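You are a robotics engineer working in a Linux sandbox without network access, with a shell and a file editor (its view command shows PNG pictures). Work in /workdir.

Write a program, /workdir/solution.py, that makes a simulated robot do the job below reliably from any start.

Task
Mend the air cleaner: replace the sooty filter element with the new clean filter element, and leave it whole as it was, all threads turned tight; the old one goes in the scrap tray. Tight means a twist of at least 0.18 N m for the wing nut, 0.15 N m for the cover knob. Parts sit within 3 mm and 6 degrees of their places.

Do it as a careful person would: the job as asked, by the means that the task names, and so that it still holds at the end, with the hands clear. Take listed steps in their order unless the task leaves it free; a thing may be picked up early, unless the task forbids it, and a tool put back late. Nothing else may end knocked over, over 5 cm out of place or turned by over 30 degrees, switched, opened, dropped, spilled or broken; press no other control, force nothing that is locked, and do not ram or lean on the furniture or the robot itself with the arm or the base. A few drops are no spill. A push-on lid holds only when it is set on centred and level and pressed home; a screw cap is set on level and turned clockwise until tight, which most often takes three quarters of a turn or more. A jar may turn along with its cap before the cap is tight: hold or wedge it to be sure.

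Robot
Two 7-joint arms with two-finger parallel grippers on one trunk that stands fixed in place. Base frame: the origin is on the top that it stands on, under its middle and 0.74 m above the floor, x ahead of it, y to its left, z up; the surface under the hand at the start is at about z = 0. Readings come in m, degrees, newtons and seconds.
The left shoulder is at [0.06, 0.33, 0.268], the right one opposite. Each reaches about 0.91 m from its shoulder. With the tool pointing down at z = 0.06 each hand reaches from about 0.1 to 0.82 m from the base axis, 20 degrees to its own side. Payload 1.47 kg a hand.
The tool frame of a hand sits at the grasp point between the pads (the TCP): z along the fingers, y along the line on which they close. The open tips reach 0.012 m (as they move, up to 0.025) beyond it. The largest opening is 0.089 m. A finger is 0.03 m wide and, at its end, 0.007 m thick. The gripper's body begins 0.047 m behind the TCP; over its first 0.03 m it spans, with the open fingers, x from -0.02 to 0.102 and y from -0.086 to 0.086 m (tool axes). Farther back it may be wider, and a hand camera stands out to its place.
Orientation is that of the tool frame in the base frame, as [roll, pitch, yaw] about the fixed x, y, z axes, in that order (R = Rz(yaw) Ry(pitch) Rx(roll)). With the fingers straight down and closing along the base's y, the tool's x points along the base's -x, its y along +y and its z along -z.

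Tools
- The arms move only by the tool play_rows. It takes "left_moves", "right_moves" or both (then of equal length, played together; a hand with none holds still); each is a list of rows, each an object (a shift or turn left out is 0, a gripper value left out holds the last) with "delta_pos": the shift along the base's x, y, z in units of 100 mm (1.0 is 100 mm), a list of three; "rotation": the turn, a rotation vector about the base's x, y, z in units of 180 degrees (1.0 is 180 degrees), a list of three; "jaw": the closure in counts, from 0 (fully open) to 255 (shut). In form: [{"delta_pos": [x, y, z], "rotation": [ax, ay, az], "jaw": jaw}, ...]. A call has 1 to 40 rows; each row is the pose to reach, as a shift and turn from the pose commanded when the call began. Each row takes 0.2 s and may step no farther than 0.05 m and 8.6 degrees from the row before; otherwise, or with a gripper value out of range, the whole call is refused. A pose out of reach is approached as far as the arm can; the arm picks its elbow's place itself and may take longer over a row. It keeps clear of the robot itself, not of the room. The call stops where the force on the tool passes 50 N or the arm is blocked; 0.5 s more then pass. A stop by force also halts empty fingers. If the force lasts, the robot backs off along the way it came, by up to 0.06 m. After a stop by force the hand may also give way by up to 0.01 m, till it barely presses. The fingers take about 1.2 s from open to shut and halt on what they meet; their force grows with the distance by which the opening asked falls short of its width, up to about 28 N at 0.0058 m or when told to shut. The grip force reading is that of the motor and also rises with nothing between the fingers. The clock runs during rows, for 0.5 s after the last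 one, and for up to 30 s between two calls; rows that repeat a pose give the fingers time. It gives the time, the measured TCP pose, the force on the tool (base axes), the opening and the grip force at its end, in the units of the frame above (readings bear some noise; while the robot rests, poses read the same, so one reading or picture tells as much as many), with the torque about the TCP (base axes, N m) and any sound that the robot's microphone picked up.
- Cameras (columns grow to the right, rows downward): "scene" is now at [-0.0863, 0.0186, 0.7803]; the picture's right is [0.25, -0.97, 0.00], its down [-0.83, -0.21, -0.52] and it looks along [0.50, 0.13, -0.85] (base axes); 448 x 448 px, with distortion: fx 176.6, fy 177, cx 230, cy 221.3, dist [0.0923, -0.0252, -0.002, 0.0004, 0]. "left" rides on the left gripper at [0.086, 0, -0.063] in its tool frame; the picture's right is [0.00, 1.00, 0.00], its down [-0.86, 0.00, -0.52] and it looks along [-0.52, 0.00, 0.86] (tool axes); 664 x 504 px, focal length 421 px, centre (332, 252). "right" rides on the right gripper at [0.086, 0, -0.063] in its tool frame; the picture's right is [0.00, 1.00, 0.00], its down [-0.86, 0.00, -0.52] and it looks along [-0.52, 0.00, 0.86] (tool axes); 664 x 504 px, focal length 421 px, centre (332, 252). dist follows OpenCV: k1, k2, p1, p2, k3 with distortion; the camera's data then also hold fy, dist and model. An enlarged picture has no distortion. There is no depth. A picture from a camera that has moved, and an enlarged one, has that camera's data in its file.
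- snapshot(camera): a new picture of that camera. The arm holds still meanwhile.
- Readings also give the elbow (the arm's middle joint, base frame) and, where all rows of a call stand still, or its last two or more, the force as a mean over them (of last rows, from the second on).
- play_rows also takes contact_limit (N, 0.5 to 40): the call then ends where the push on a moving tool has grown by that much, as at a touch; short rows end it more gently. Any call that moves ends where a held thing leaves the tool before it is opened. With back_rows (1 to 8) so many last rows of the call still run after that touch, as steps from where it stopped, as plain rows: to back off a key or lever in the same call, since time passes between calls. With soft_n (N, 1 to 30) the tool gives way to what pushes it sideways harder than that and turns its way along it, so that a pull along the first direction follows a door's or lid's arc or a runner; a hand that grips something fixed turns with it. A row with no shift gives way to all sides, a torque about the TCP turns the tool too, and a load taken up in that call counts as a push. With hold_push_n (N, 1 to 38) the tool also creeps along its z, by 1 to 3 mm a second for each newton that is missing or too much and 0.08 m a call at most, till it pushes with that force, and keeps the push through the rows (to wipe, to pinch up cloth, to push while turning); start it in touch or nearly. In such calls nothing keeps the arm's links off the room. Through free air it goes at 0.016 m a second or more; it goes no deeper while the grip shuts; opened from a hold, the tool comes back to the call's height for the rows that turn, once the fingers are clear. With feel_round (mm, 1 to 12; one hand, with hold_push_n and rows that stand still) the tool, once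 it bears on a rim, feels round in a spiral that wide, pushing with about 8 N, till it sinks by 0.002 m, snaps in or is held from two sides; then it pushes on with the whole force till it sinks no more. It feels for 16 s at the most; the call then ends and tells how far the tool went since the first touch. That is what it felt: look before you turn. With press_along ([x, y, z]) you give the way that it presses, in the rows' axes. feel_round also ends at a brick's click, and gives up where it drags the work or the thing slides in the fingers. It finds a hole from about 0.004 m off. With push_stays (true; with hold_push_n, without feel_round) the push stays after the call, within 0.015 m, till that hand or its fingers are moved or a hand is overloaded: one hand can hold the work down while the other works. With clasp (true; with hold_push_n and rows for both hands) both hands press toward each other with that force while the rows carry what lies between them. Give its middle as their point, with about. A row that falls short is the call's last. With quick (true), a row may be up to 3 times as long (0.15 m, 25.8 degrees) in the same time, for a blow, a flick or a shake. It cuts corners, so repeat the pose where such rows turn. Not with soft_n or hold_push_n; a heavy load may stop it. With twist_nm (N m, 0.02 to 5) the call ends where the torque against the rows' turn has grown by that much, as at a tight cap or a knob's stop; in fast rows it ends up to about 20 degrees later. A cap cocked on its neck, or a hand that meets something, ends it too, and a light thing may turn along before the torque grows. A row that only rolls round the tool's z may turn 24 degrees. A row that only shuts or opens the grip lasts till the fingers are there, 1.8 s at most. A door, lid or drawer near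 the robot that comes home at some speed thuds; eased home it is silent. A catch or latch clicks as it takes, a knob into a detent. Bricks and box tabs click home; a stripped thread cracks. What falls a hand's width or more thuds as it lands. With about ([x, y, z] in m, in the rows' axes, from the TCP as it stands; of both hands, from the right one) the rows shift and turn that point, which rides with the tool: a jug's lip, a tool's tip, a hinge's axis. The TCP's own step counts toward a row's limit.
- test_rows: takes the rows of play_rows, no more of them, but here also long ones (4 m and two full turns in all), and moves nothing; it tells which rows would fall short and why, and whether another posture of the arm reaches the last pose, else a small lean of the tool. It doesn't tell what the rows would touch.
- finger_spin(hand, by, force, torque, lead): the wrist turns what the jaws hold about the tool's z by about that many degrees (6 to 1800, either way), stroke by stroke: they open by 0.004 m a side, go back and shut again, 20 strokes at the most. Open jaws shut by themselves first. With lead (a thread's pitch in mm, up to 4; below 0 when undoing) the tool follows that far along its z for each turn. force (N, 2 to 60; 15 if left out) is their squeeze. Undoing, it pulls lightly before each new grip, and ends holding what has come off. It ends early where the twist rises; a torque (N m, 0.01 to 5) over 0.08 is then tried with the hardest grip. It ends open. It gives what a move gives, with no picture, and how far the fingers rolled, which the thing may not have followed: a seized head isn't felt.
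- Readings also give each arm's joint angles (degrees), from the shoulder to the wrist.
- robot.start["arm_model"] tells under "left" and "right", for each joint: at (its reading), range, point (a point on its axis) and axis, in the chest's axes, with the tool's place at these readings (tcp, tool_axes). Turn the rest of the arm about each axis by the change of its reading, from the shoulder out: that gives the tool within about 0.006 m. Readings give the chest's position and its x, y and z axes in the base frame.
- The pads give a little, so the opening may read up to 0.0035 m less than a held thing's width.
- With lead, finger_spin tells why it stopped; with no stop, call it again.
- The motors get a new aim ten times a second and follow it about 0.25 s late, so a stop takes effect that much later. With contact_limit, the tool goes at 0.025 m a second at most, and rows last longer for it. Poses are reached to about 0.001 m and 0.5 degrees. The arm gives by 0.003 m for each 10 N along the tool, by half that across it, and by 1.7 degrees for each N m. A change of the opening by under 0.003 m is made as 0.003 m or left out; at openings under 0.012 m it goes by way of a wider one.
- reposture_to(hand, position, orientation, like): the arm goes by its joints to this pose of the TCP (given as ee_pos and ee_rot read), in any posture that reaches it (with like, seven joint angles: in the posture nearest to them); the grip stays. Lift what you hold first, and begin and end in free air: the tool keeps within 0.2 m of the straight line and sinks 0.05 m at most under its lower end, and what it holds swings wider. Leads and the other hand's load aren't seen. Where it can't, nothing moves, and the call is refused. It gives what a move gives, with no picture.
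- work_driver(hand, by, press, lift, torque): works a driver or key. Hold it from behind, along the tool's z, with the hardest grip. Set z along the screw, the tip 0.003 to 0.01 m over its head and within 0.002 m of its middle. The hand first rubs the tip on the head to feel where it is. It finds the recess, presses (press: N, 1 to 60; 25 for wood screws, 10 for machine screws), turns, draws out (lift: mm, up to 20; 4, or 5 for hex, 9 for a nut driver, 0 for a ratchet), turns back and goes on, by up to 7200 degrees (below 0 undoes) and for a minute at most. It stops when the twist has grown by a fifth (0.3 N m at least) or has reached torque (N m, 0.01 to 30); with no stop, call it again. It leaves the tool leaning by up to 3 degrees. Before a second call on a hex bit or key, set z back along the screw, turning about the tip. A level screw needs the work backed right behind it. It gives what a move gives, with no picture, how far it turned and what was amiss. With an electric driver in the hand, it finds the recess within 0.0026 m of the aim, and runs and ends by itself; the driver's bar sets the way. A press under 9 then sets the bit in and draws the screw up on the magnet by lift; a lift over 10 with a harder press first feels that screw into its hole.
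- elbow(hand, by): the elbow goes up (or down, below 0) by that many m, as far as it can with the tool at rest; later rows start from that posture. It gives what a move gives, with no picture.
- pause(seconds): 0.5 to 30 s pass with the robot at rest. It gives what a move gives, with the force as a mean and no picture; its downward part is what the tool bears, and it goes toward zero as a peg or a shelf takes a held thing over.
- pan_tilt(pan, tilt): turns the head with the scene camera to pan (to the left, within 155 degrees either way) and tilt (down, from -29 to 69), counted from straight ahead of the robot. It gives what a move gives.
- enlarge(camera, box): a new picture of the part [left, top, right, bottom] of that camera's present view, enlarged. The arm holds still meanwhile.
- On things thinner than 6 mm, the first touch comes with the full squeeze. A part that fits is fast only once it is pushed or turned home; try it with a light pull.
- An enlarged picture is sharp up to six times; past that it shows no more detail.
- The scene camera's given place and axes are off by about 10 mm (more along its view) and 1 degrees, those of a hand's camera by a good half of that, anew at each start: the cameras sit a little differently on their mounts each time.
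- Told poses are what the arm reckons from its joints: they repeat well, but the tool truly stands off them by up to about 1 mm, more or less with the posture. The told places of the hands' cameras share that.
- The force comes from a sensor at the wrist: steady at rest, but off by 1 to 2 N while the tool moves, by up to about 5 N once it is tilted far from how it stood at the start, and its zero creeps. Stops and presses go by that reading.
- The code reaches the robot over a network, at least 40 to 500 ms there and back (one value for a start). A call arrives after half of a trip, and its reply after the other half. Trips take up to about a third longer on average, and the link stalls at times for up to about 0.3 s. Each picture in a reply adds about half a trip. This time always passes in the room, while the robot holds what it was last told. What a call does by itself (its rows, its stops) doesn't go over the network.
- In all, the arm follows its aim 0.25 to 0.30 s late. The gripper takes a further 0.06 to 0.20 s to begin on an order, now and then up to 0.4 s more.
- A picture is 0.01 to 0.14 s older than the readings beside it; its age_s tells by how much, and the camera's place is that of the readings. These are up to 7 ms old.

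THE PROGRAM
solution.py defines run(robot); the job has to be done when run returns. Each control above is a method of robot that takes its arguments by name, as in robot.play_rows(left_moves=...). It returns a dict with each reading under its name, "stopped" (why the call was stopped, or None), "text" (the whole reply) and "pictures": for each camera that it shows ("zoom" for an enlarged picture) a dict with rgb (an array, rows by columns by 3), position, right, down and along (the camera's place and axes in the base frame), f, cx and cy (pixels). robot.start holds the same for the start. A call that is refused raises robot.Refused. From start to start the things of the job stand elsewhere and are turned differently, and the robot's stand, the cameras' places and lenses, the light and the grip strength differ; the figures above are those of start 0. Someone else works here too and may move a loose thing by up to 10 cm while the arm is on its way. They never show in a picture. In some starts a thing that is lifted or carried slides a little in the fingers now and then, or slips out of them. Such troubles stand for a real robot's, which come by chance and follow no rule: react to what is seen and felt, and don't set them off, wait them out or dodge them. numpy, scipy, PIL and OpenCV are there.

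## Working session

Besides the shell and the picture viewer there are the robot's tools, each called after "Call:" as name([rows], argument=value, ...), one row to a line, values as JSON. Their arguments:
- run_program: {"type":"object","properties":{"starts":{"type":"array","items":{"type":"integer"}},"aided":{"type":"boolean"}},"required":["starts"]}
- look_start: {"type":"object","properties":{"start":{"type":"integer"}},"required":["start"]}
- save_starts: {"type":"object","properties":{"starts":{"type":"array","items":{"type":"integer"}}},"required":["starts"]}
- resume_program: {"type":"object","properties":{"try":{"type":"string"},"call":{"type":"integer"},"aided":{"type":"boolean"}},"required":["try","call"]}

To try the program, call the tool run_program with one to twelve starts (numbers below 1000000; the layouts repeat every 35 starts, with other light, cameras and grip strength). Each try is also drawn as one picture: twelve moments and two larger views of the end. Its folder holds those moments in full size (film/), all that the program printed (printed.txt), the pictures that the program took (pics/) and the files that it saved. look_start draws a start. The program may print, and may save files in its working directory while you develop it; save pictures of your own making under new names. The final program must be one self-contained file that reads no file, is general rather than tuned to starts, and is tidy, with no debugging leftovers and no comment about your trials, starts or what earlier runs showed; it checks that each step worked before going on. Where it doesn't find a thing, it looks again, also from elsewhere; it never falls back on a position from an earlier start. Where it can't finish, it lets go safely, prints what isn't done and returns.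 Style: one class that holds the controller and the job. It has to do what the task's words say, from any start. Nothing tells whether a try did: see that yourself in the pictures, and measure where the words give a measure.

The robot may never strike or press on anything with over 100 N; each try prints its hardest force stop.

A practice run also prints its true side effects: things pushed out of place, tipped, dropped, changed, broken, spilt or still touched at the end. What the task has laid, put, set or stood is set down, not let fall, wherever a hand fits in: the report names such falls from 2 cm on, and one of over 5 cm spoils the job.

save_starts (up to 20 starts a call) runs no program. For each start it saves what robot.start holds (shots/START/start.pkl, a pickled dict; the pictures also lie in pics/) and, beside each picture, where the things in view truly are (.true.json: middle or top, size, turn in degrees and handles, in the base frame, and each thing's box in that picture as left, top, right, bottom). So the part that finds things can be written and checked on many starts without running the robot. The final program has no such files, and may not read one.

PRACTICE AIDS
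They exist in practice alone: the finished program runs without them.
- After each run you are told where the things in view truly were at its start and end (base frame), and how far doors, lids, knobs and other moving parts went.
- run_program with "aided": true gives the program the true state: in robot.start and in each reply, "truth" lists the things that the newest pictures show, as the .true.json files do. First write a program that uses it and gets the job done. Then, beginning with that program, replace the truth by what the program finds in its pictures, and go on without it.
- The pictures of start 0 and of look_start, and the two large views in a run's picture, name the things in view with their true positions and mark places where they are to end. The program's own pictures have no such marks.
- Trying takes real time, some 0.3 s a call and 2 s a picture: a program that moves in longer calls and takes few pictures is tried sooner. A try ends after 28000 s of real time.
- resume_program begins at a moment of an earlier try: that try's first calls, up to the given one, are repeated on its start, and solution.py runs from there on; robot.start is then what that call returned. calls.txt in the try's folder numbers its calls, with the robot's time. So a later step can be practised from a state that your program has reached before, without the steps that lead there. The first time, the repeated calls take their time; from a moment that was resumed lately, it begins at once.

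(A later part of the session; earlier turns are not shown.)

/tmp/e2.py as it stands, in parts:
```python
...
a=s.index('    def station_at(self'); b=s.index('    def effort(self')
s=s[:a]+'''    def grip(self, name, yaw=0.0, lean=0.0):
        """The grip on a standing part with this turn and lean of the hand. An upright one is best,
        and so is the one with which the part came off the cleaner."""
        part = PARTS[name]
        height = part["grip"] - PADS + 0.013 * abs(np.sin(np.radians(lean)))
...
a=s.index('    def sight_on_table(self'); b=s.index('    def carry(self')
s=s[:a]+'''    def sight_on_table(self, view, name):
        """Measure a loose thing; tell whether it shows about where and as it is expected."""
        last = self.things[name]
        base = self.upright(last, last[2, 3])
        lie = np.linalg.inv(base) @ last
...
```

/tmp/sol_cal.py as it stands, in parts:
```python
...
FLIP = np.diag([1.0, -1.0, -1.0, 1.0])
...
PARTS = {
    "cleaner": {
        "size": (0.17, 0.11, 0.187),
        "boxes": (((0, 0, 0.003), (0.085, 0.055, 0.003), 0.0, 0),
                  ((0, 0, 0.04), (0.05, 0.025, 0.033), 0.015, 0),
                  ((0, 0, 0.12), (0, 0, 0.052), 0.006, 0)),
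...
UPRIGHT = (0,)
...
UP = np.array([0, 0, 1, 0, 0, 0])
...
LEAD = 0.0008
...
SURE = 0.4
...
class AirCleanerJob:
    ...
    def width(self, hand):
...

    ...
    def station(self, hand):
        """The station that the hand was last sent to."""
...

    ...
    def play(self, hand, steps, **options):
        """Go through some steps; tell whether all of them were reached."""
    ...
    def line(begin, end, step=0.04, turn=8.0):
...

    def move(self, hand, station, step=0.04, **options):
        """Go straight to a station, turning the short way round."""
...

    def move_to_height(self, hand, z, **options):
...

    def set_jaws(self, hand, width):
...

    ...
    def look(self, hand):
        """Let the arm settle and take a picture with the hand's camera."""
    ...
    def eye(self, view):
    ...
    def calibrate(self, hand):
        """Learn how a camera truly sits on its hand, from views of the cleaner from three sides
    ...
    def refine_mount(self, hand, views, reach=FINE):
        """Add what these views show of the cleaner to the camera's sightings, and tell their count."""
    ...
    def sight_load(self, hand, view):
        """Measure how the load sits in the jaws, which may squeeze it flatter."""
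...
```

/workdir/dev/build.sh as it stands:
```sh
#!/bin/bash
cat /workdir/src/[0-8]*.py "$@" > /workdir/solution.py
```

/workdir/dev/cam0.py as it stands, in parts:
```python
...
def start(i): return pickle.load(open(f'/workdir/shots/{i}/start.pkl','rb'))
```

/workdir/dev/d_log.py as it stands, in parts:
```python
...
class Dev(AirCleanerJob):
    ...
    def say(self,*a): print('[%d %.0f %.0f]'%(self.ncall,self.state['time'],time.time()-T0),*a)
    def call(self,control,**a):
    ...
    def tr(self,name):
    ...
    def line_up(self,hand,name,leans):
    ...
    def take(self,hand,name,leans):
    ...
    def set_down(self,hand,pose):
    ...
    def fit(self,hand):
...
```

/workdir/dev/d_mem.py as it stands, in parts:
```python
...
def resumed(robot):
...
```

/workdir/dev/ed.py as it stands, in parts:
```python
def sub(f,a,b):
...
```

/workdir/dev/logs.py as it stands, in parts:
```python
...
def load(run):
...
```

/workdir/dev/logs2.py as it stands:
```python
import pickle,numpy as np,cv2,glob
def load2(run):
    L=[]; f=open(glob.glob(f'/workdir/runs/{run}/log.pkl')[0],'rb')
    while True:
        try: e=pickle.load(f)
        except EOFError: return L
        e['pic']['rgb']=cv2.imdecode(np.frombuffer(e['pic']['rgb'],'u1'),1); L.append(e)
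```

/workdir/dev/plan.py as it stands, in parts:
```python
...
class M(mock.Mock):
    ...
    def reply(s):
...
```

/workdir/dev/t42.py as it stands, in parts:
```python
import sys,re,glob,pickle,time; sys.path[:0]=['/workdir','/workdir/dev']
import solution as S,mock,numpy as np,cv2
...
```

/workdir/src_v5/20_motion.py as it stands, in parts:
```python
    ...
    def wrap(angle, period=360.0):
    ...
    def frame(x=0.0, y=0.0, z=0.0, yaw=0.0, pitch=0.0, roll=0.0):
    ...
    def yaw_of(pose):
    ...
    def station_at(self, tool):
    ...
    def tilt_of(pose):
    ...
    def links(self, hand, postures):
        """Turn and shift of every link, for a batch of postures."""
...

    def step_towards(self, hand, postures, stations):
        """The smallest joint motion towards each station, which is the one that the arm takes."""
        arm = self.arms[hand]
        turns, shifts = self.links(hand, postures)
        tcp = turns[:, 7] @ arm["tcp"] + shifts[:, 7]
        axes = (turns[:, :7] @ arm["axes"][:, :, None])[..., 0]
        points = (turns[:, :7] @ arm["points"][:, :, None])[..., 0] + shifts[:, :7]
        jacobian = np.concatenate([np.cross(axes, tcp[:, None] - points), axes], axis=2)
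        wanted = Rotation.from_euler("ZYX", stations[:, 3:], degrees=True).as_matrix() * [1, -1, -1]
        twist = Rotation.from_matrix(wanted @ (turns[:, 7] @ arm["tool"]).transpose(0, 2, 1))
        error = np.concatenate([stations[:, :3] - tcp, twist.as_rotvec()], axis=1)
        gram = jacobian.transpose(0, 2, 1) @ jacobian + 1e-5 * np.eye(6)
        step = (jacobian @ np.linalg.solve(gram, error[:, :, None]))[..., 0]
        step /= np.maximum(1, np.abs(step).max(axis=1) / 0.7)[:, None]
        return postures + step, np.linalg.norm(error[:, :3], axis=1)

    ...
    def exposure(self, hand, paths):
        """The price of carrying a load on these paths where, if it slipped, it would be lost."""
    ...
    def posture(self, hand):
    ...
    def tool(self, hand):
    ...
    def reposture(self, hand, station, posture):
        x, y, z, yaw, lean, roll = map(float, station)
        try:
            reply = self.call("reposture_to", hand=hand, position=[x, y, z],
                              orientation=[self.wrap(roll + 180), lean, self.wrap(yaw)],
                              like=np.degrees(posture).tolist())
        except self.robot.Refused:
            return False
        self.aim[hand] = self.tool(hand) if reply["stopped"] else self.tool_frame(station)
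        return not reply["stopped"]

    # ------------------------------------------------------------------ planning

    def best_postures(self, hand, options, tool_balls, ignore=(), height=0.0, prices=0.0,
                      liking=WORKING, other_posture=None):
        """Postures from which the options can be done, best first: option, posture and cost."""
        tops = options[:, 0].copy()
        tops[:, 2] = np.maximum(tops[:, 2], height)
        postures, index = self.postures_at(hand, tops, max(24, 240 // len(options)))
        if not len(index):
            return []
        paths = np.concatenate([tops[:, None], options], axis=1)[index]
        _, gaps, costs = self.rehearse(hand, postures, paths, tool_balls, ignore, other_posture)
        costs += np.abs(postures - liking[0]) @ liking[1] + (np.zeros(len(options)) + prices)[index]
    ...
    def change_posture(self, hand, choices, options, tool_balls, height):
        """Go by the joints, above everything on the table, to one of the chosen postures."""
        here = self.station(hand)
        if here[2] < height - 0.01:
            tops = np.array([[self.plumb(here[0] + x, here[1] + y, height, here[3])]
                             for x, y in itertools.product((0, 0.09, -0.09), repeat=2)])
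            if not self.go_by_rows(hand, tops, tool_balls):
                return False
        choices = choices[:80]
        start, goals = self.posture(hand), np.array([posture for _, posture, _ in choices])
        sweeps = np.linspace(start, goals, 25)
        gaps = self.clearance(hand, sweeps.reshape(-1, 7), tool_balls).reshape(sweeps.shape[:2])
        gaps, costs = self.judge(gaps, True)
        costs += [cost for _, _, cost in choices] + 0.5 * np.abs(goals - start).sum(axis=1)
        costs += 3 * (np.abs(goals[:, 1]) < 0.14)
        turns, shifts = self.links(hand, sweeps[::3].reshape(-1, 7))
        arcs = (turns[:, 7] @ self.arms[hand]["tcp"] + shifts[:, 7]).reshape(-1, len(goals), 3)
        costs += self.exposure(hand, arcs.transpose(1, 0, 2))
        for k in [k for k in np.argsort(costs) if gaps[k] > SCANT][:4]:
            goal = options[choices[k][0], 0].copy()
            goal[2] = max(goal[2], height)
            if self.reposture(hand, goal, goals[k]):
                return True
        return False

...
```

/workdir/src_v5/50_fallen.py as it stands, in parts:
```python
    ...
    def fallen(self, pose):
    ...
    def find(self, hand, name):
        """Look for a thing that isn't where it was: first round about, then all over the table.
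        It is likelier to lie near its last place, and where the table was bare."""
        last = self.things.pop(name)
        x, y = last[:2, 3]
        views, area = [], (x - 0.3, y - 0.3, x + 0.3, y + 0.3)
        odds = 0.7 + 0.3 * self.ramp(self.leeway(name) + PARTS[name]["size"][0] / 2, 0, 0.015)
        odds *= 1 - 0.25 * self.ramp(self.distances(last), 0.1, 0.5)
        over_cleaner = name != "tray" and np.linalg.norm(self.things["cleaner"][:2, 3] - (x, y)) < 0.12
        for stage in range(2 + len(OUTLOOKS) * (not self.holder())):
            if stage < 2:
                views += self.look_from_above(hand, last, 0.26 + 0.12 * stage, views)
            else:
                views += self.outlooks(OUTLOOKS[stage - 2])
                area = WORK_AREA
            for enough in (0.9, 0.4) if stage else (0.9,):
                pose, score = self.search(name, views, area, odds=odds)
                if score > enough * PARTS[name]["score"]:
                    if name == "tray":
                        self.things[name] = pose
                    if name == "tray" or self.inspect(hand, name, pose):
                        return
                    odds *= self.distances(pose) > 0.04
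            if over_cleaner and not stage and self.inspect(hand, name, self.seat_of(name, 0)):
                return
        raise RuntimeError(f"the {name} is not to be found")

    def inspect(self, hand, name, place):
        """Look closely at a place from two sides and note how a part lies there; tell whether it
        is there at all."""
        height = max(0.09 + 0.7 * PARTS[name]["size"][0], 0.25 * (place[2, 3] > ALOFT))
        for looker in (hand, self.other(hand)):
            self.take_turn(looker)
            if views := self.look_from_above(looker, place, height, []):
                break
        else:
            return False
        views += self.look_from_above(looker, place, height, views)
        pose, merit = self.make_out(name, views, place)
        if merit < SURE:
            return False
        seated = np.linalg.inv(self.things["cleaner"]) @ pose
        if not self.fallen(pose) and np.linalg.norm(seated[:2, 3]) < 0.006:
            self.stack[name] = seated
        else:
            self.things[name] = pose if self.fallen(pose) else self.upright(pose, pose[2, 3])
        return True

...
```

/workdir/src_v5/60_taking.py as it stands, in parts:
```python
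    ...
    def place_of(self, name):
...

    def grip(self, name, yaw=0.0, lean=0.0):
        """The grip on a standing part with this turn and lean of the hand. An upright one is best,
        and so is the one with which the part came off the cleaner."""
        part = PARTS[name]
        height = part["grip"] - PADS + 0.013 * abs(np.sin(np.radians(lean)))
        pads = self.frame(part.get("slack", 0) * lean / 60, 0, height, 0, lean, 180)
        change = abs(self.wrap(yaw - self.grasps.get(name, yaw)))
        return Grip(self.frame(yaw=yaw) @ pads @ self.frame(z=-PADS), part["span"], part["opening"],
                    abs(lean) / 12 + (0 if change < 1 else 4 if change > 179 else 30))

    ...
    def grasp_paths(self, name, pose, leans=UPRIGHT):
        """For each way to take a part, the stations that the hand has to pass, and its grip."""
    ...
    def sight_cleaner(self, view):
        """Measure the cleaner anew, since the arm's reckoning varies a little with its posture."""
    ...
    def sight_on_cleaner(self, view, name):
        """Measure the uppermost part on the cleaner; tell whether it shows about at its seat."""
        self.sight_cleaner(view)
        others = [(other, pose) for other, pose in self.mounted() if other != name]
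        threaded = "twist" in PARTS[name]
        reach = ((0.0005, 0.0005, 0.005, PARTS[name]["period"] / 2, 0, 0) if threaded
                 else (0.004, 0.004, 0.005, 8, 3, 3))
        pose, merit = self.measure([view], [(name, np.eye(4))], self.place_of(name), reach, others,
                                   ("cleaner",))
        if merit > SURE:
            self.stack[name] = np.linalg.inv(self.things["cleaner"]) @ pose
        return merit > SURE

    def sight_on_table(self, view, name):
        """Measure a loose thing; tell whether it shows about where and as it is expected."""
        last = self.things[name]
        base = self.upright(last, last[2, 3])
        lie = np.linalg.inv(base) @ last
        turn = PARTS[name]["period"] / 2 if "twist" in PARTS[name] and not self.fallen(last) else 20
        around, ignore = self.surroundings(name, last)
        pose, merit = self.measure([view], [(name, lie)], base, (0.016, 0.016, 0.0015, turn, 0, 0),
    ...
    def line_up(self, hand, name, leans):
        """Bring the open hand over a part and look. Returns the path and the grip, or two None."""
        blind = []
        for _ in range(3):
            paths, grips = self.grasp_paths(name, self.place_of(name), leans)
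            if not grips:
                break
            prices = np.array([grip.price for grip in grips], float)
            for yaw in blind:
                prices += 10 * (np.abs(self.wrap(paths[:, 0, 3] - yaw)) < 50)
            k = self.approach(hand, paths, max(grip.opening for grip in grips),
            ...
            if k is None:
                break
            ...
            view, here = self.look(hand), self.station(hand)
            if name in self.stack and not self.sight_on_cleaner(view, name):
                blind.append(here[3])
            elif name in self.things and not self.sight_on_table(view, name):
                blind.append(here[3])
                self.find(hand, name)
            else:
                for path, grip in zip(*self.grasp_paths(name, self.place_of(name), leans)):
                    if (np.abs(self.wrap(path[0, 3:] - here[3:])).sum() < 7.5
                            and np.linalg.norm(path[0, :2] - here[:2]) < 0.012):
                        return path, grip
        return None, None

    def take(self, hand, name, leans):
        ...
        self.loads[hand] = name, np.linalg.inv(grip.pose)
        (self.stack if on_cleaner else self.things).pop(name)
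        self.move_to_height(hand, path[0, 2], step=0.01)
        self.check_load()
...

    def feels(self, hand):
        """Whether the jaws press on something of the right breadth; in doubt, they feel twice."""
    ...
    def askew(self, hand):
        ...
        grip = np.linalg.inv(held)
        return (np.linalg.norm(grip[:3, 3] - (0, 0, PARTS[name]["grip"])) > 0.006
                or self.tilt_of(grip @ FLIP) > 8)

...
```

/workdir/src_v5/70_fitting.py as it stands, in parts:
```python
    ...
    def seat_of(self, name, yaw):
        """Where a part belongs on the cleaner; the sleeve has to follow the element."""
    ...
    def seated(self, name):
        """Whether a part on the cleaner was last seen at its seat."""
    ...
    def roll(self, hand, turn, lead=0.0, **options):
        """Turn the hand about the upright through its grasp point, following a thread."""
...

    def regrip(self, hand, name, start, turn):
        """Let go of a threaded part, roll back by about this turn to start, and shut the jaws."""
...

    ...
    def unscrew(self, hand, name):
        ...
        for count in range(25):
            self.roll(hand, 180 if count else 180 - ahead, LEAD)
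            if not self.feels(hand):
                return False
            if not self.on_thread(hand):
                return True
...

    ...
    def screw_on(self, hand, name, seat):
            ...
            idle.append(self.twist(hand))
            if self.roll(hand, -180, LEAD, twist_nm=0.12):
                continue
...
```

```bash
cd /workdir; python3 - <<'E'
import sys; sys.path.insert(0,'/workdir/dev')
from ed import sub
# ---- swings in legs
sub('20_motion.py','''    def step_towards(self, hand, postures, stations):''','''    def tools(self, hand, postures):
        """The tool's pose in each posture."""
        turns, shifts = self.links(hand, postures)
        poses = np.tile(np.eye(4), (len(postures), 1, 1))
        poses[:, :3, :3] = turns[:, 7] @ self.arms[hand]["tool"]
        poses[:, :3, 3] = turns[:, 7] @ self.arms[hand]["tcp"] + shifts[:, 7]
        return poses

    def step_towards(self, hand, postures, stations):''')
sub('20_motion.py','''        return not reply["stopped"]

''','''        return not reply["stopped"]

    def swing(self, hand, station, posture, halvings=3):
        """Go to a station by the joints. A wide arc is halved, or the robot would take a detour."""
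        sweep = np.linspace(self.posture(hand), posture, 9)
        tools = self.tools(hand, sweep)
        arc = tools[:, :3, 3]
        bulge = np.linalg.norm(arc - np.linspace(arc[0], arc[-1], 9), axis=1).max()
        if halvings and (bulge > 0.17 or arc[:, 2].min() < arc[[0, -1], 2].min() - 0.04):
            return (self.swing(hand, self.station_at(tools[4]), sweep[4], halvings - 1)
                    and self.swing(hand, station, posture, halvings - 1))
        return self.reposture(hand, station, posture)

''')
sub('20_motion.py','''        turns, shifts = self.links(hand, sweeps[::3].reshape(-1, 7))
        arcs = (turns[:, 7] @ self.arms[hand]["tcp"] + shifts[:, 7]).reshape(-1, len(goals), 3)
        costs += self.exposure(hand, arcs.transpose(1, 0, 2))
''','''        arcs = self.tools(hand, sweeps[::3].reshape(-1, 7))[:, :3, 3].reshape(-1, len(goals), 3)
        costs += self.exposure(hand, arcs.transpose(1, 0, 2))
''')
sub('20_motion.py','''            if self.reposture(hand, goal, goals[k]):
                return True
        return False''','''            if self.swing(hand, goal, goals[k]):
                return True
            if np.abs(self.posture(hand) - start).max() > 0.05:
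                break
        return False''')
# ---- sightings on the cleaner
sub('60_taking.py','''        """Measure the uppermost part on the cleaner; tell whether it shows about at its seat."""
        self.sight_cleaner(view)
''','''        """Measure the uppermost part on the cleaner; tell whether it shows about at its seat."""
        self.refine_mount(view["hand"], [view])
        self.sight_cleaner(view)
''')
sub('60_taking.py','''        if merit > SURE:
            self.stack[name] = np.linalg.inv(self.things["cleaner"]) @ pose
        return merit > SURE
''','''        if merit > SURE:
            self.note_mounted(name, pose)
        return merit > SURE

    def note_mounted(self, name, pose):
        """Note how a part sits on the cleaner. A threaded one can only be somewhere on the stud."""
        pose = np.linalg.inv(self.things["cleaner"]) @ pose
        if "twist" in PARTS[name]:
            pose = self.frame(z=max(pose[2, 3], PARTS[name]["seat"] - 0.0005), yaw=self.yaw_of(pose))
        self.stack[name] = pose
''')
sub('60_taking.py','''            if name in self.stack and not self.sight_on_cleaner(view, name):
                blind.append(here[3])
            elif name in self.things and not self.sight_on_table(view, name):
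                blind.append(here[3])
                self.find(hand, name)
            else:
                for path, grip in zip(*self.grasp_paths(name, self.place_of(name), leans)):
                    if (np.abs(self.wrap(path[0, 3:] - here[3:])).sum() < 7.5
                            and np.linalg.norm(path[0, :2] - here[:2]) < 0.012):
                        return path, grip
''','''            if (self.sight_on_cleaner if name in self.stack else self.sight_on_table)(view, name):
                for path, grip in zip(*self.grasp_paths(name, self.place_of(name), leans)):
                    if (np.abs(self.wrap(path[0, 3:] - here[3:])).sum() < 7.5
                            and np.linalg.norm(path[0, :2] - here[:2]) < 0.012):
                        return path, grip
            else:
                blind.append(here[3])
                if name in self.things or len(blind) == 2:
                    self.find(hand, name)
''')
sub('60_taking.py','''        return (np.linalg.norm(grip[:3, 3] - (0, 0, PARTS[name]["grip"])) > 0.006
                or self.tilt_of(grip @ FLIP) > 8)''','''        sag = grip[2, 3] - PARTS[name]["grip"]
        return np.hypot(*grip[:2, 3]) > 0.006 or not -0.006 < sag < 0.012 or self.tilt_of(grip @ FLIP) > 8''')
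sub('50_fallen.py','''        seated = np.linalg.inv(self.things["cleaner"]) @ pose
        if not self.fallen(pose) and np.linalg.norm(seated[:2, 3]) < 0.006:
            self.stack[name] = seated
''','''        if not self.fallen(pose) and np.linalg.norm(pose[:2, 3] - self.things["cleaner"][:2, 3]) < 0.006:
            self.note_mounted(name, pose)
''')
sub('50_fallen.py','''        last = self.things.pop(name)
        x, y = last[:2, 3]
''','''        last = self.place_of(name)
        self.forget(name)
        x, y = last[:2, 3]
''')
sub('50_fallen.py','''        over_cleaner = name != "tray" and np.linalg.norm(self.things["cleaner"][:2, 3] - (x, y)) < 0.12
''','''        off_stud = np.inf if name == "tray" else np.linalg.norm(self.things["cleaner"][:2, 3] - (x, y))
        if off_stud < 0.01 and self.inspect(hand, name, self.seat_of(name, 0)):
            return
''')
sub('50_fallen.py','''            if over_cleaner and not stage and self''','''            if 0.01 <= off_stud < 0.12 and not stage and self''')
sub('60_taking.py','''    def grip(self, name, yaw=0.0, lean=0.0):''','''    def forget(self, name):
        (self.stack if name in self.stack else self.things).pop(name)

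    def grip(self, name, yaw=0.0, lean=0.0):''')
sub('60_taking.py','''        (self.stack if on_cleaner else self.things).pop(name)
''','''        self.forget(name)
''')
# ---- threads: centre by feel
sub('70_fitting.py','''    def regrip(self, hand, name, start, turn):''','''    def wind(self, hand, start, turn, **options):
        """Turn a part on its thread, and shift start towards where the stud draws the hand."""
        done = self.roll(hand, turn, LEAD, **options)
        start[:2] += np.clip((self.tool(hand)[:2, 3] - start[:2]) / 2, -0.001, 0.001)
        return done

    def regrip(self, hand, name, start, turn):''')
sub('70_fitting.py','''            self.roll(hand, 180 if count else 180 - ahead, LEAD)
            if not self.feels(hand):
                return False
''','''            if not (self.wind(hand, start, 180 if count else 180 - ahead) and self.feels(hand)):
                return False
''')
sub('70_fitting.py','''            if self.roll(hand, -180, LEAD, twist_nm=0.12):''','''            if self.wind(hand, start, -180, twist_nm=0.12):''')
E
cat /tmp/a.txt /tmp/b.txt | wc -l; ls -la /tmp/a.pkl /tmp/b.pkl; pgrep -f t42 | wc -l
```

```text
157
-rw-r--r-- 1 agent agent 10216 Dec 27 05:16 /tmp/a.pkl
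-rw-r--r-- 1 agent agent  8728 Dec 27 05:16 /tmp/b.pkl
2
```

Call:
save_starts(starts=[139])

```text
shots/139: start.pkl, pics/000_scene.true.json, pics/000_right.true.json, pics/000_left.true.json
```

```bash
cd /workdir; python3 dev/mkres.py 035_start139 35; cat > dev/d_x.py <<'E'
def sag(j,hand,label):
    v=j.look(hand); j.sight_load(hand,v); g=np.linalg.inv(j.loads[hand][1]); j.say('SAG',label,'w',j.width(hand),j.state[hand+'_grip_force'],((g[:3,3]-(0,0,0.049))*1000).round(1),'tilt %.1f'%j.tilt_of(g@FLIP),j.tr('sleeve'))
def sleeve(j,hand,w):
    path,grip=j.line_up(hand,'sleeve',UPRIGHT); pose=j.things['sleeve']; j.spans[hand]=0.056
    j.move(hand,path[0]); j.move(hand,path[2],step=0.005,contact_limit=6); j.set_jaws(hand,w)
    j.loads[hand]='sleeve',np.linalg.inv(grip.pose); j.forget('sleeve')
    j.move_to_height(hand,path[2,2]+0.03,step=0.01); sag(j,hand,'%.3f lifted'%w)
    j.call('pause',seconds=30); sag(j,hand,'30 s')
    s=j.station(hand); j.play(hand,(j.line(s,s+0.16*UP)+j.line(s+0.16*UP,s))*2); sag(j,hand,'shaken')
    if w<0.05:
        j.set_jaws(hand,0.051); sag(j,hand,'relaxed'); j.call('pause',seconds=10); sag(j,hand,'10 s')
    j.set_down(hand,pose)
def offset_fit(j,hand,name,dx,dy):
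    j.take(hand,name,UPRIGHT); part=PARTS[name]; threaded='twist' in part
    lower=j.lower
    def low2(hand,z,guarded):
        j.lower=lower; j.move(hand,j.station(hand)+[dx,dy,0,0,0,0]); short=lower(hand,z,guarded); j.say('SHORT',short)
        if short>0.003:
            j.play(hand,[j.station(hand)],hold_push_n=5,feel_round=4); j.say('TEXT',j.state['text'][-500:]); j.aim[hand]=j.tool(hand)
            j.say('SHORT2',j.station(hand)[2]-z)
            j.move_to_height(hand,j.station(hand)[2]+0.002); short=lower(hand,z,1); j.say('SHORT3',short)
        return short
    j.lower=low2
    for _ in range(3):
        if j.fit(hand): break
        if not j.loads[hand]: j.take(hand,name,UPRIGHT)
def run(robot):
    j=resumed(robot); hand='left'; j.feels=lambda h:j.width(h)>0.005
    try:
        del j.mounts[hand]; j.calibrate(hand)
        for w in (0.051,0.046,0.040): sleeve(j,hand,w)
        j.take(hand,'sleeve',UPRIGHT); j.fit(hand)
        offset_fit(j,hand,'plate',0.002,0.0015)
        offset_fit(j,hand,'nut',-0.002,0.002)
        j.say('skip')
        offset_fit(j,hand,'cover',0.001,0.003)
        offset_fit(j,hand,'knob',0.002,-0.001)
    except Exception:
        import traceback; traceback.print_exc(file=sys.stdout)
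E
dev/build.sh dev/d_log.py dev/d_mem.py dev/d_x.py; python3 -c "import solution"; python3 - <<'E'
import pickle,numpy as np
np.set_printoptions(precision=2,suppress=True)
R=pickle.load(open('/tmp/a.pkl','rb'))+pickle.load(open('/tmp/b.pkl','rb')); print(len(R))
E
grep -c . /tmp/a.txt /tmp/b.txt; tail -n 4 /tmp/a.txt; tail -n 4 /tmp/b.txt
```

```text
resume 035_start139 at call 342 hand left loads {'left': None, 'right': None} stack ['new element'] things ['cleaner', 'leaflet', 'tray', 'next bench', 'knob', 'cover', 'nut', 'plate', 'sleeve', 'old element']
48
/tmp/a.txt:110
/tmp/b.txt:100
119 17 r yaw   15 z 0.24 old [-0.2 -0.5 -1.2] new [ 0.7 -0.3 -0.3] m 0.88
119 20 r yaw -135 z 0.24 old [ 0.4 -0.1 -1.1] new [-0.1 -0.7  0. ] m 0.86
119 23 r yaw   45 z 0.26 old [-0.2 -0.5 -1. ] new [0.4 0.1 0.1] m 0.90
119 26 r yaw   45 z 0.27 old [-0.4 -1.  -1.1] new [ 0.3 -0.3  0. ] m 0.83
t22 43 r yaw  -90 z 0.27 old [-0.6  0.2 -0.6] new [-0.5  0.3 -0.3] m 0.89 new element [-0.4  0.4 -1.8] [-0.4  0.5 -1.3]
t22 44 r yaw  -90 z 0.23 old [-0.7 -0.1 -1.1] new [-0.5  0.  -0.6] m 0.86
t22 46 r yaw   90 z 0.26 old [-0.4  0.5 -0.4] new [-0.5  0.4  0. ] m 0.90 sleeve [ 0.3 -0.3  0.1] [ 0.1 -0.2  0.7]
t22 47 r yaw   90 z 0.23 old [-0.   0.6 -0.6] new [-0.2  0.5 -0.1] m 0.88
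```

Call:
resume_program(try="035_start139", call=342, aided=true)

```text
start 139: the program ran to its end; ended at 1427 s after 293 calls; force stops 0; side effects: none; picture: runs/037_start139/film.png
truly, at the start (base frame, m): clean filter element middle [0.008, 0.086, 0.024], turned 1.0 degrees; filter cover middle [0.15, -0.13, 0.123], turned -90.0 degrees; cover knob middle [0.15, -0.13, 0.176], turned -90.0 degrees; scrap tray top [0.183, 0.092, 0.004], turned 118.0 degrees; air cleaner leaflet middle [0.46, -0.193, 0.133], turned -91.0 degrees; scrap tray middle [0.183, 0.092, 0.013], turned 118.0 degrees
truly, at the end (base frame, m): filter cover middle [0.151, -0.129, 0.123], turned -90.0 degrees; cover knob middle [0.15, -0.13, 0.176], turned -86.0 degrees; sooty filter element middle [0.182, 0.093, 0.028], turned -63.0 degrees; scrap tray top [0.183, 0.092, 0.004], turned 118.0 degrees; scrap tray middle [0.183, 0.092, 0.013], turned 118.0 degrees; air cleaner leaflet middle [0.46, -0.193, 0.133], turned -91.0 degrees
```

```bash
cd /workdir; python3 dev/show.py 037_139 0 2000 'SAG|measure cleaner|FIT|TAKE|SHORT|TEXT|feel|Trace|Error|repo' | cut -c1-330; grep -A12 TEXT runs/037_start139/out.txt | grep -v '^\[' | cut -c1-400 | head -60
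```

```text
[354 730 818] measure cleaner shift [2.5 -3.1 4.3 -0.2 -0.2 -0.4] merit 0.80 err [-196.9 -285.7 0. 1.2] 0.9s
[354 730 819] measure cleaner shift [-3.6 3.3 4.8 -0.3 0.4 0.3] merit 0.79 err [-202.7 -291.3 0. 1.1] 0.9s
[354 730 821] measure cleaner shift [4. 3.1 3.5 -0.2 -0.8 0.2] merit 0.75 err [-202.6 -284.7 0. 1.2] 1.6s
[354 730 821] measure cleaner shift [-0. -0.2 0.4 0. -0. -0.1] merit 0.80 err [-200.7 -287.8 0. 0.9] 0.2s
[354 730 821] measure cleaner shift [-0.2 0.3 0.6 -0.1 0.1 0.1] merit 0.80 err [-201. -287.9 0. 0.9] 0.1s
[354 730 821] measure cleaner shift [0.5 0.1 -0.2 -0. -0.4 0.1] merit 0.75 err [-200.9 -287.5 -0. 0.9] 0.2s
[360 746 835] measure cleaner shift [-1.3 0. -0.7 0.1 -0. -0.] merit 0.81 err [-200.9 -289.1 -0. 1.] 0.2s
[360 746 835] measure cleaner shift [-0.4 -0.4 -0.4 -0. -0.1 0.1] merit 0.83 err [-200.4 -288.2 -0. 0.9] 0.2s
[371 765 858] SAG 0.051 lifted w 0.0516 2.3 [-0.1 -0.5 -0.4] tilt 0.1 TRUE [0.33, 0.329, 0.05] yaw -1.0 tilt 0
[374 800 904] SAG 30 s w 0.0516 1.6 [-0.2 -0.5 -0.5] tilt 0.2 TRUE [0.33, 0.329, 0.05] yaw -1.0 tilt 0
[377 809 919] SAG shaken w 0.0516 1.7 [-0.2 -0.5 -0.] tilt 0.2 TRUE [0.33, 0.329, 0.05] yaw -1.0 tilt 0
[393 835 953] SAG 0.046 lifted w 0.0467 3.3 [0.5 -0.5 -0.2] tilt 0.1 TRUE [0.331, 0.329, 0.05] yaw -1.0 tilt 0
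[396 870 996] SAG 30 s w 0.0467 2.7 [0.5 -0.6 -0.2] tilt 0.1 TRUE [0.331, 0.329, 0.05] yaw -1.0 tilt 0
[399 879 1014] SAG shaken w 0.0467 3.0 [0.6 -0.6 -0.2] tilt 0.1 TRUE [0.331, 0.329, 0.05] yaw -1.0 tilt 0
[402 886 1025] SAG relaxed w 0.0508 0.0 [0.6 -0.6 -0.2] tilt 0.1 TRUE [0.331, 0.334, 0.021] yaw -1.0 tilt 0
[405 901 1040] SAG 10 s w 0.0508 0.1 [0.6 -0.6 -0.2] tilt 0.1 TRUE [0.331, 0.334, 0.021] yaw -1.0 tilt 0
[420 925 1069] SAG 0.040 lifted w 0.0423 5.8 [0.8 -0.5 1.5] tilt 0.4 TRUE [0.331, 0.333, 0.049] yaw -1.0 tilt 0
[423 960 1115] SAG 30 s w 0.0423 6.4 [0.8 -0.6 1.5] tilt 0.4 TRUE [0.331, 0.333, 0.049] yaw -1.0 tilt 0
[426 969 1131] SAG shaken w 0.0423 6.3 [0.7 -0.6 4.2] tilt 0.1 TRUE [0.331, 0.333, 0.046] yaw 0.0 tilt 0
[429 975 1142] SAG relaxed w 0.0512 0.0 [3.2 -0.7 21.3] tilt 5.1 TRUE [0.331, 0.333, 0.021] yaw 0.0 tilt 0
[432 991 1158] SAG 10 s w 0.0512 0.1 [2.2 -0.6 21.8] tilt 5.2 TRUE [0.331, 0.333, 0.021] yaw 0.0 tilt 0
[448 1016 1181] TAKE left sleeve True
[453 1026 1204] measure cleaner shift [0.4 -0.1 0.1 -0. 0. 0.] merit 0.81 err [-200.6 -288. 0. 1.1] 0.1s
[462 1044 1227] measure cleaner shift [-0.1 -0.1 0.1 -0. -0.2 0.1] merit 0.85 err [-200.5 -288.3 0. 1.1] 0.3s
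[462 1044 1227] measure cleaner shift [0. -0.1 0.1 0. 0. 0.] merit 0.85 err [-200.6 -288.4 0. 1.1] 0.1s
[462 1044 1227] FIT sleeve True
[473 1067 1252] TAKE left plate True
[477 1071 1263] measure cleaner shift [0.2 0.5 0.1 -0. 0. 0.] merit 0.87 err [-201.1 -288.2 0. 1.1] 0.1s
[481 1080 1275] SHORT 0.019404507037751206
[482 1090 1295] play l 1 {'hold_push_n': 5, 'feel_round': 4} [0.1512 -0.1303 0.1573 -135.8] w 0.024 26.3 F [-0.5 0.7 1.8] Tz -0.03 the left tool went since the first touch: [0.0, -0.0013, -0.0004] | stopped in row 1 : it sank and bears again, or is h
[482 1090 1295] TEXT idth: 0.0888
right_grip_force: 0.0
right_joint angles: [-143.0, 21.4, 115.9, 84.0, -19.8, 104.9, 29.2]
right_elbow: [0.02, -0.4189, 0.5491]
left joints allow a turn about the tool's z of: [160.0, -230.0]
the left tool went since the first touch: [0.0, -0.0013, -0.0004]
chest position: [-0.0001, 0.0001, 0.2682]
chest axes: [[1.0, 0.0, 0.0], [0.0, 1.0, 0.0], [0.0, 0.0, 1.0]]
stopped in row 1 : it sank and bears again, or is held from two sides
[482 1090 1295] SHORT2 -0.0006954929622488004
[485 1094 1301] SHORT3 -0.0008954929622488061
[490 1099 1310] measure cleaner shift [-0.4 -0.4 0.2 -0. 0.1 0.1] merit 0.90 err [-200.6 -288.6 0. 1.1] 0.3s
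[490 1099 1311] measure cleaner shift [-0.1 -0. 0.1 -0. 0. 0.] merit 0.90 err [-200.6 -288.6 0. 1.1] 0.1s
[490 1099 1311] FIT plate True
[501 1117 1334] TAKE left nut True
[505 1123 1352] measure cleaner shift [-0.1 -0.1 0.2 0. 0. 0.] merit 0.85 err [-200.5 -288.6 0. 1.1] 0.1s
[510 1136 1374] SHORT -0.00160241079692941
[550 1242 1560] measure cleaner shift [-0.1 0.2 -0. 0. 0.1 0.] merit 0.85 err [-200.8 -288.6 -0. 1.1] 0.3s
[550 1242 1560] measure cleaner shift [-0.1 0.1 -0.1 0. 0. 0.] merit 0.85 err [-200.7 -288.6 -0. 1.1] 0.1s
[550 1242 1561] FIT nut True
[561 1262 1589] TAKE left cover True
[566 1272 1614] measure cleaner shift [0.1 -0. 0.1 -0.1 0. 0.] merit 0.87 err [0.3 0.5 -0. -0.9] 0.1s
[570 1286 1638] SHORT 0.010688296702927064
[571 1290 1650] play l 1 {'hold_push_n': 5, 'feel_round': 4} [0.1506 -0.129 0.1708 44.5] w 0.0532 25.4 F [0.1 0.4 1.] Tz -0.03 the left tool went since the first touch: [-0.0008, -0.0019, -0.0099] | stopped in row 1 : it sank and bears again, or is h
[571 1290 1650] TEXT h: 0.0888
right_grip_force: 0.1
right_joint angles: [-142.9, 21.5, 115.9, 84.0, -20.0, 104.9, 29.3]
right_elbow: [0.0203, -0.42, 0.5489]
left joints allow a turn about the tool's z of: [290.0, -30.0]
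the left tool went since the first touch: [-0.0008, -0.0019, -0.0099]
chest position: [-0.0001, 0.0001, 0.2682]
chest axes: [[1.0, 0.0, 0.0], [0.0, 1.0, 0.0], [0.0, 0.0, 1.0]]
stopped in row 1 : it sank and bears again, or is held from two sides
[571 1290 1650] SHORT2 0.0007882967029270715
[574 1294 1657] SHORT3 0.0007882967029270715
[579 1299 1665] measure cleaner shift [-0.1 -0.2 0.2 -0. -0.1 0.] merit 0.77 err [-0.6 -0.7 -0. 0.1] 0.3s
[579 1299 1666] measure cleaner shift [-0.1 -0.1 0.1 -0. 0. 0.] merit 0.76 err [-0.6 -0.6 -0. 0.1] 0.1s
[579 1299 1666] FIT cover True
[589 1316 1690] TAKE left knob True
[593 1320 1702] measure cleaner shift [0.1 -0. 0.3 -0. 0. 0.] merit 0.76 err [-0.5 -0.5 -0. 0.1] 0.1s
[598 1327 1715] SHORT 0.0022891489784084285
[635 1426 1897] measure cleaner shift [-0.1 0.2 0.3 0. 0.1 -0.] merit 0.90 err [-0.7 -0.6 -0. 0.1] 0.4s
[635 1426 1897] measure cleaner shift [-0. 0.1 0.3 0. 0. 0.] merit 0.90 err [-0.7 -0.5 -0. 0.1] 0.2s
[635 1426 1897] FIT knob True
right_grip_force: 0.0
right_joint angles: [-143.0, 21.4, 115.9, 84.0, -19.8, 104.9, 29.2]
right_elbow: [0.02, -0.4189, 0.5491]
left joints allow a turn about the tool's z of: [160.0, -230.0]
the left tool went since the first touch: [0.0, -0.0013, -0.0004]
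chest position: [-0.0001, 0.0001, 0.2682]
chest axes: [[1.0, 0.0, 0.0], [0.0, 1.0, 0.0], [0.0, 0.0, 1.0]]
stopped in row 1 (left hand): it sank and bears again, or is held from two sides; the commanded pose is now the measured one
--
right_grip_force: 0.1
right_joint angles: [-142.9, 21.5, 115.9, 84.0, -20.0, 104.9, 29.3]
right_elbow: [0.0203, -0.42, 0.5489]
left joints allow a turn about the tool's z of: [290.0, -30.0]
the left tool went since the first touch: [-0.0008, -0.0019, -0.0099]
chest position: [-0.0001, 0.0001, 0.2682]
chest axes: [[1.0, 0.0, 0.0], [0.0, 1.0, 0.0], [0.0, 0.0, 1.0]]
stopped in row 1 (left hand): it sank and bears again, or is held from two sides; the commanded pose is now the measured one
```

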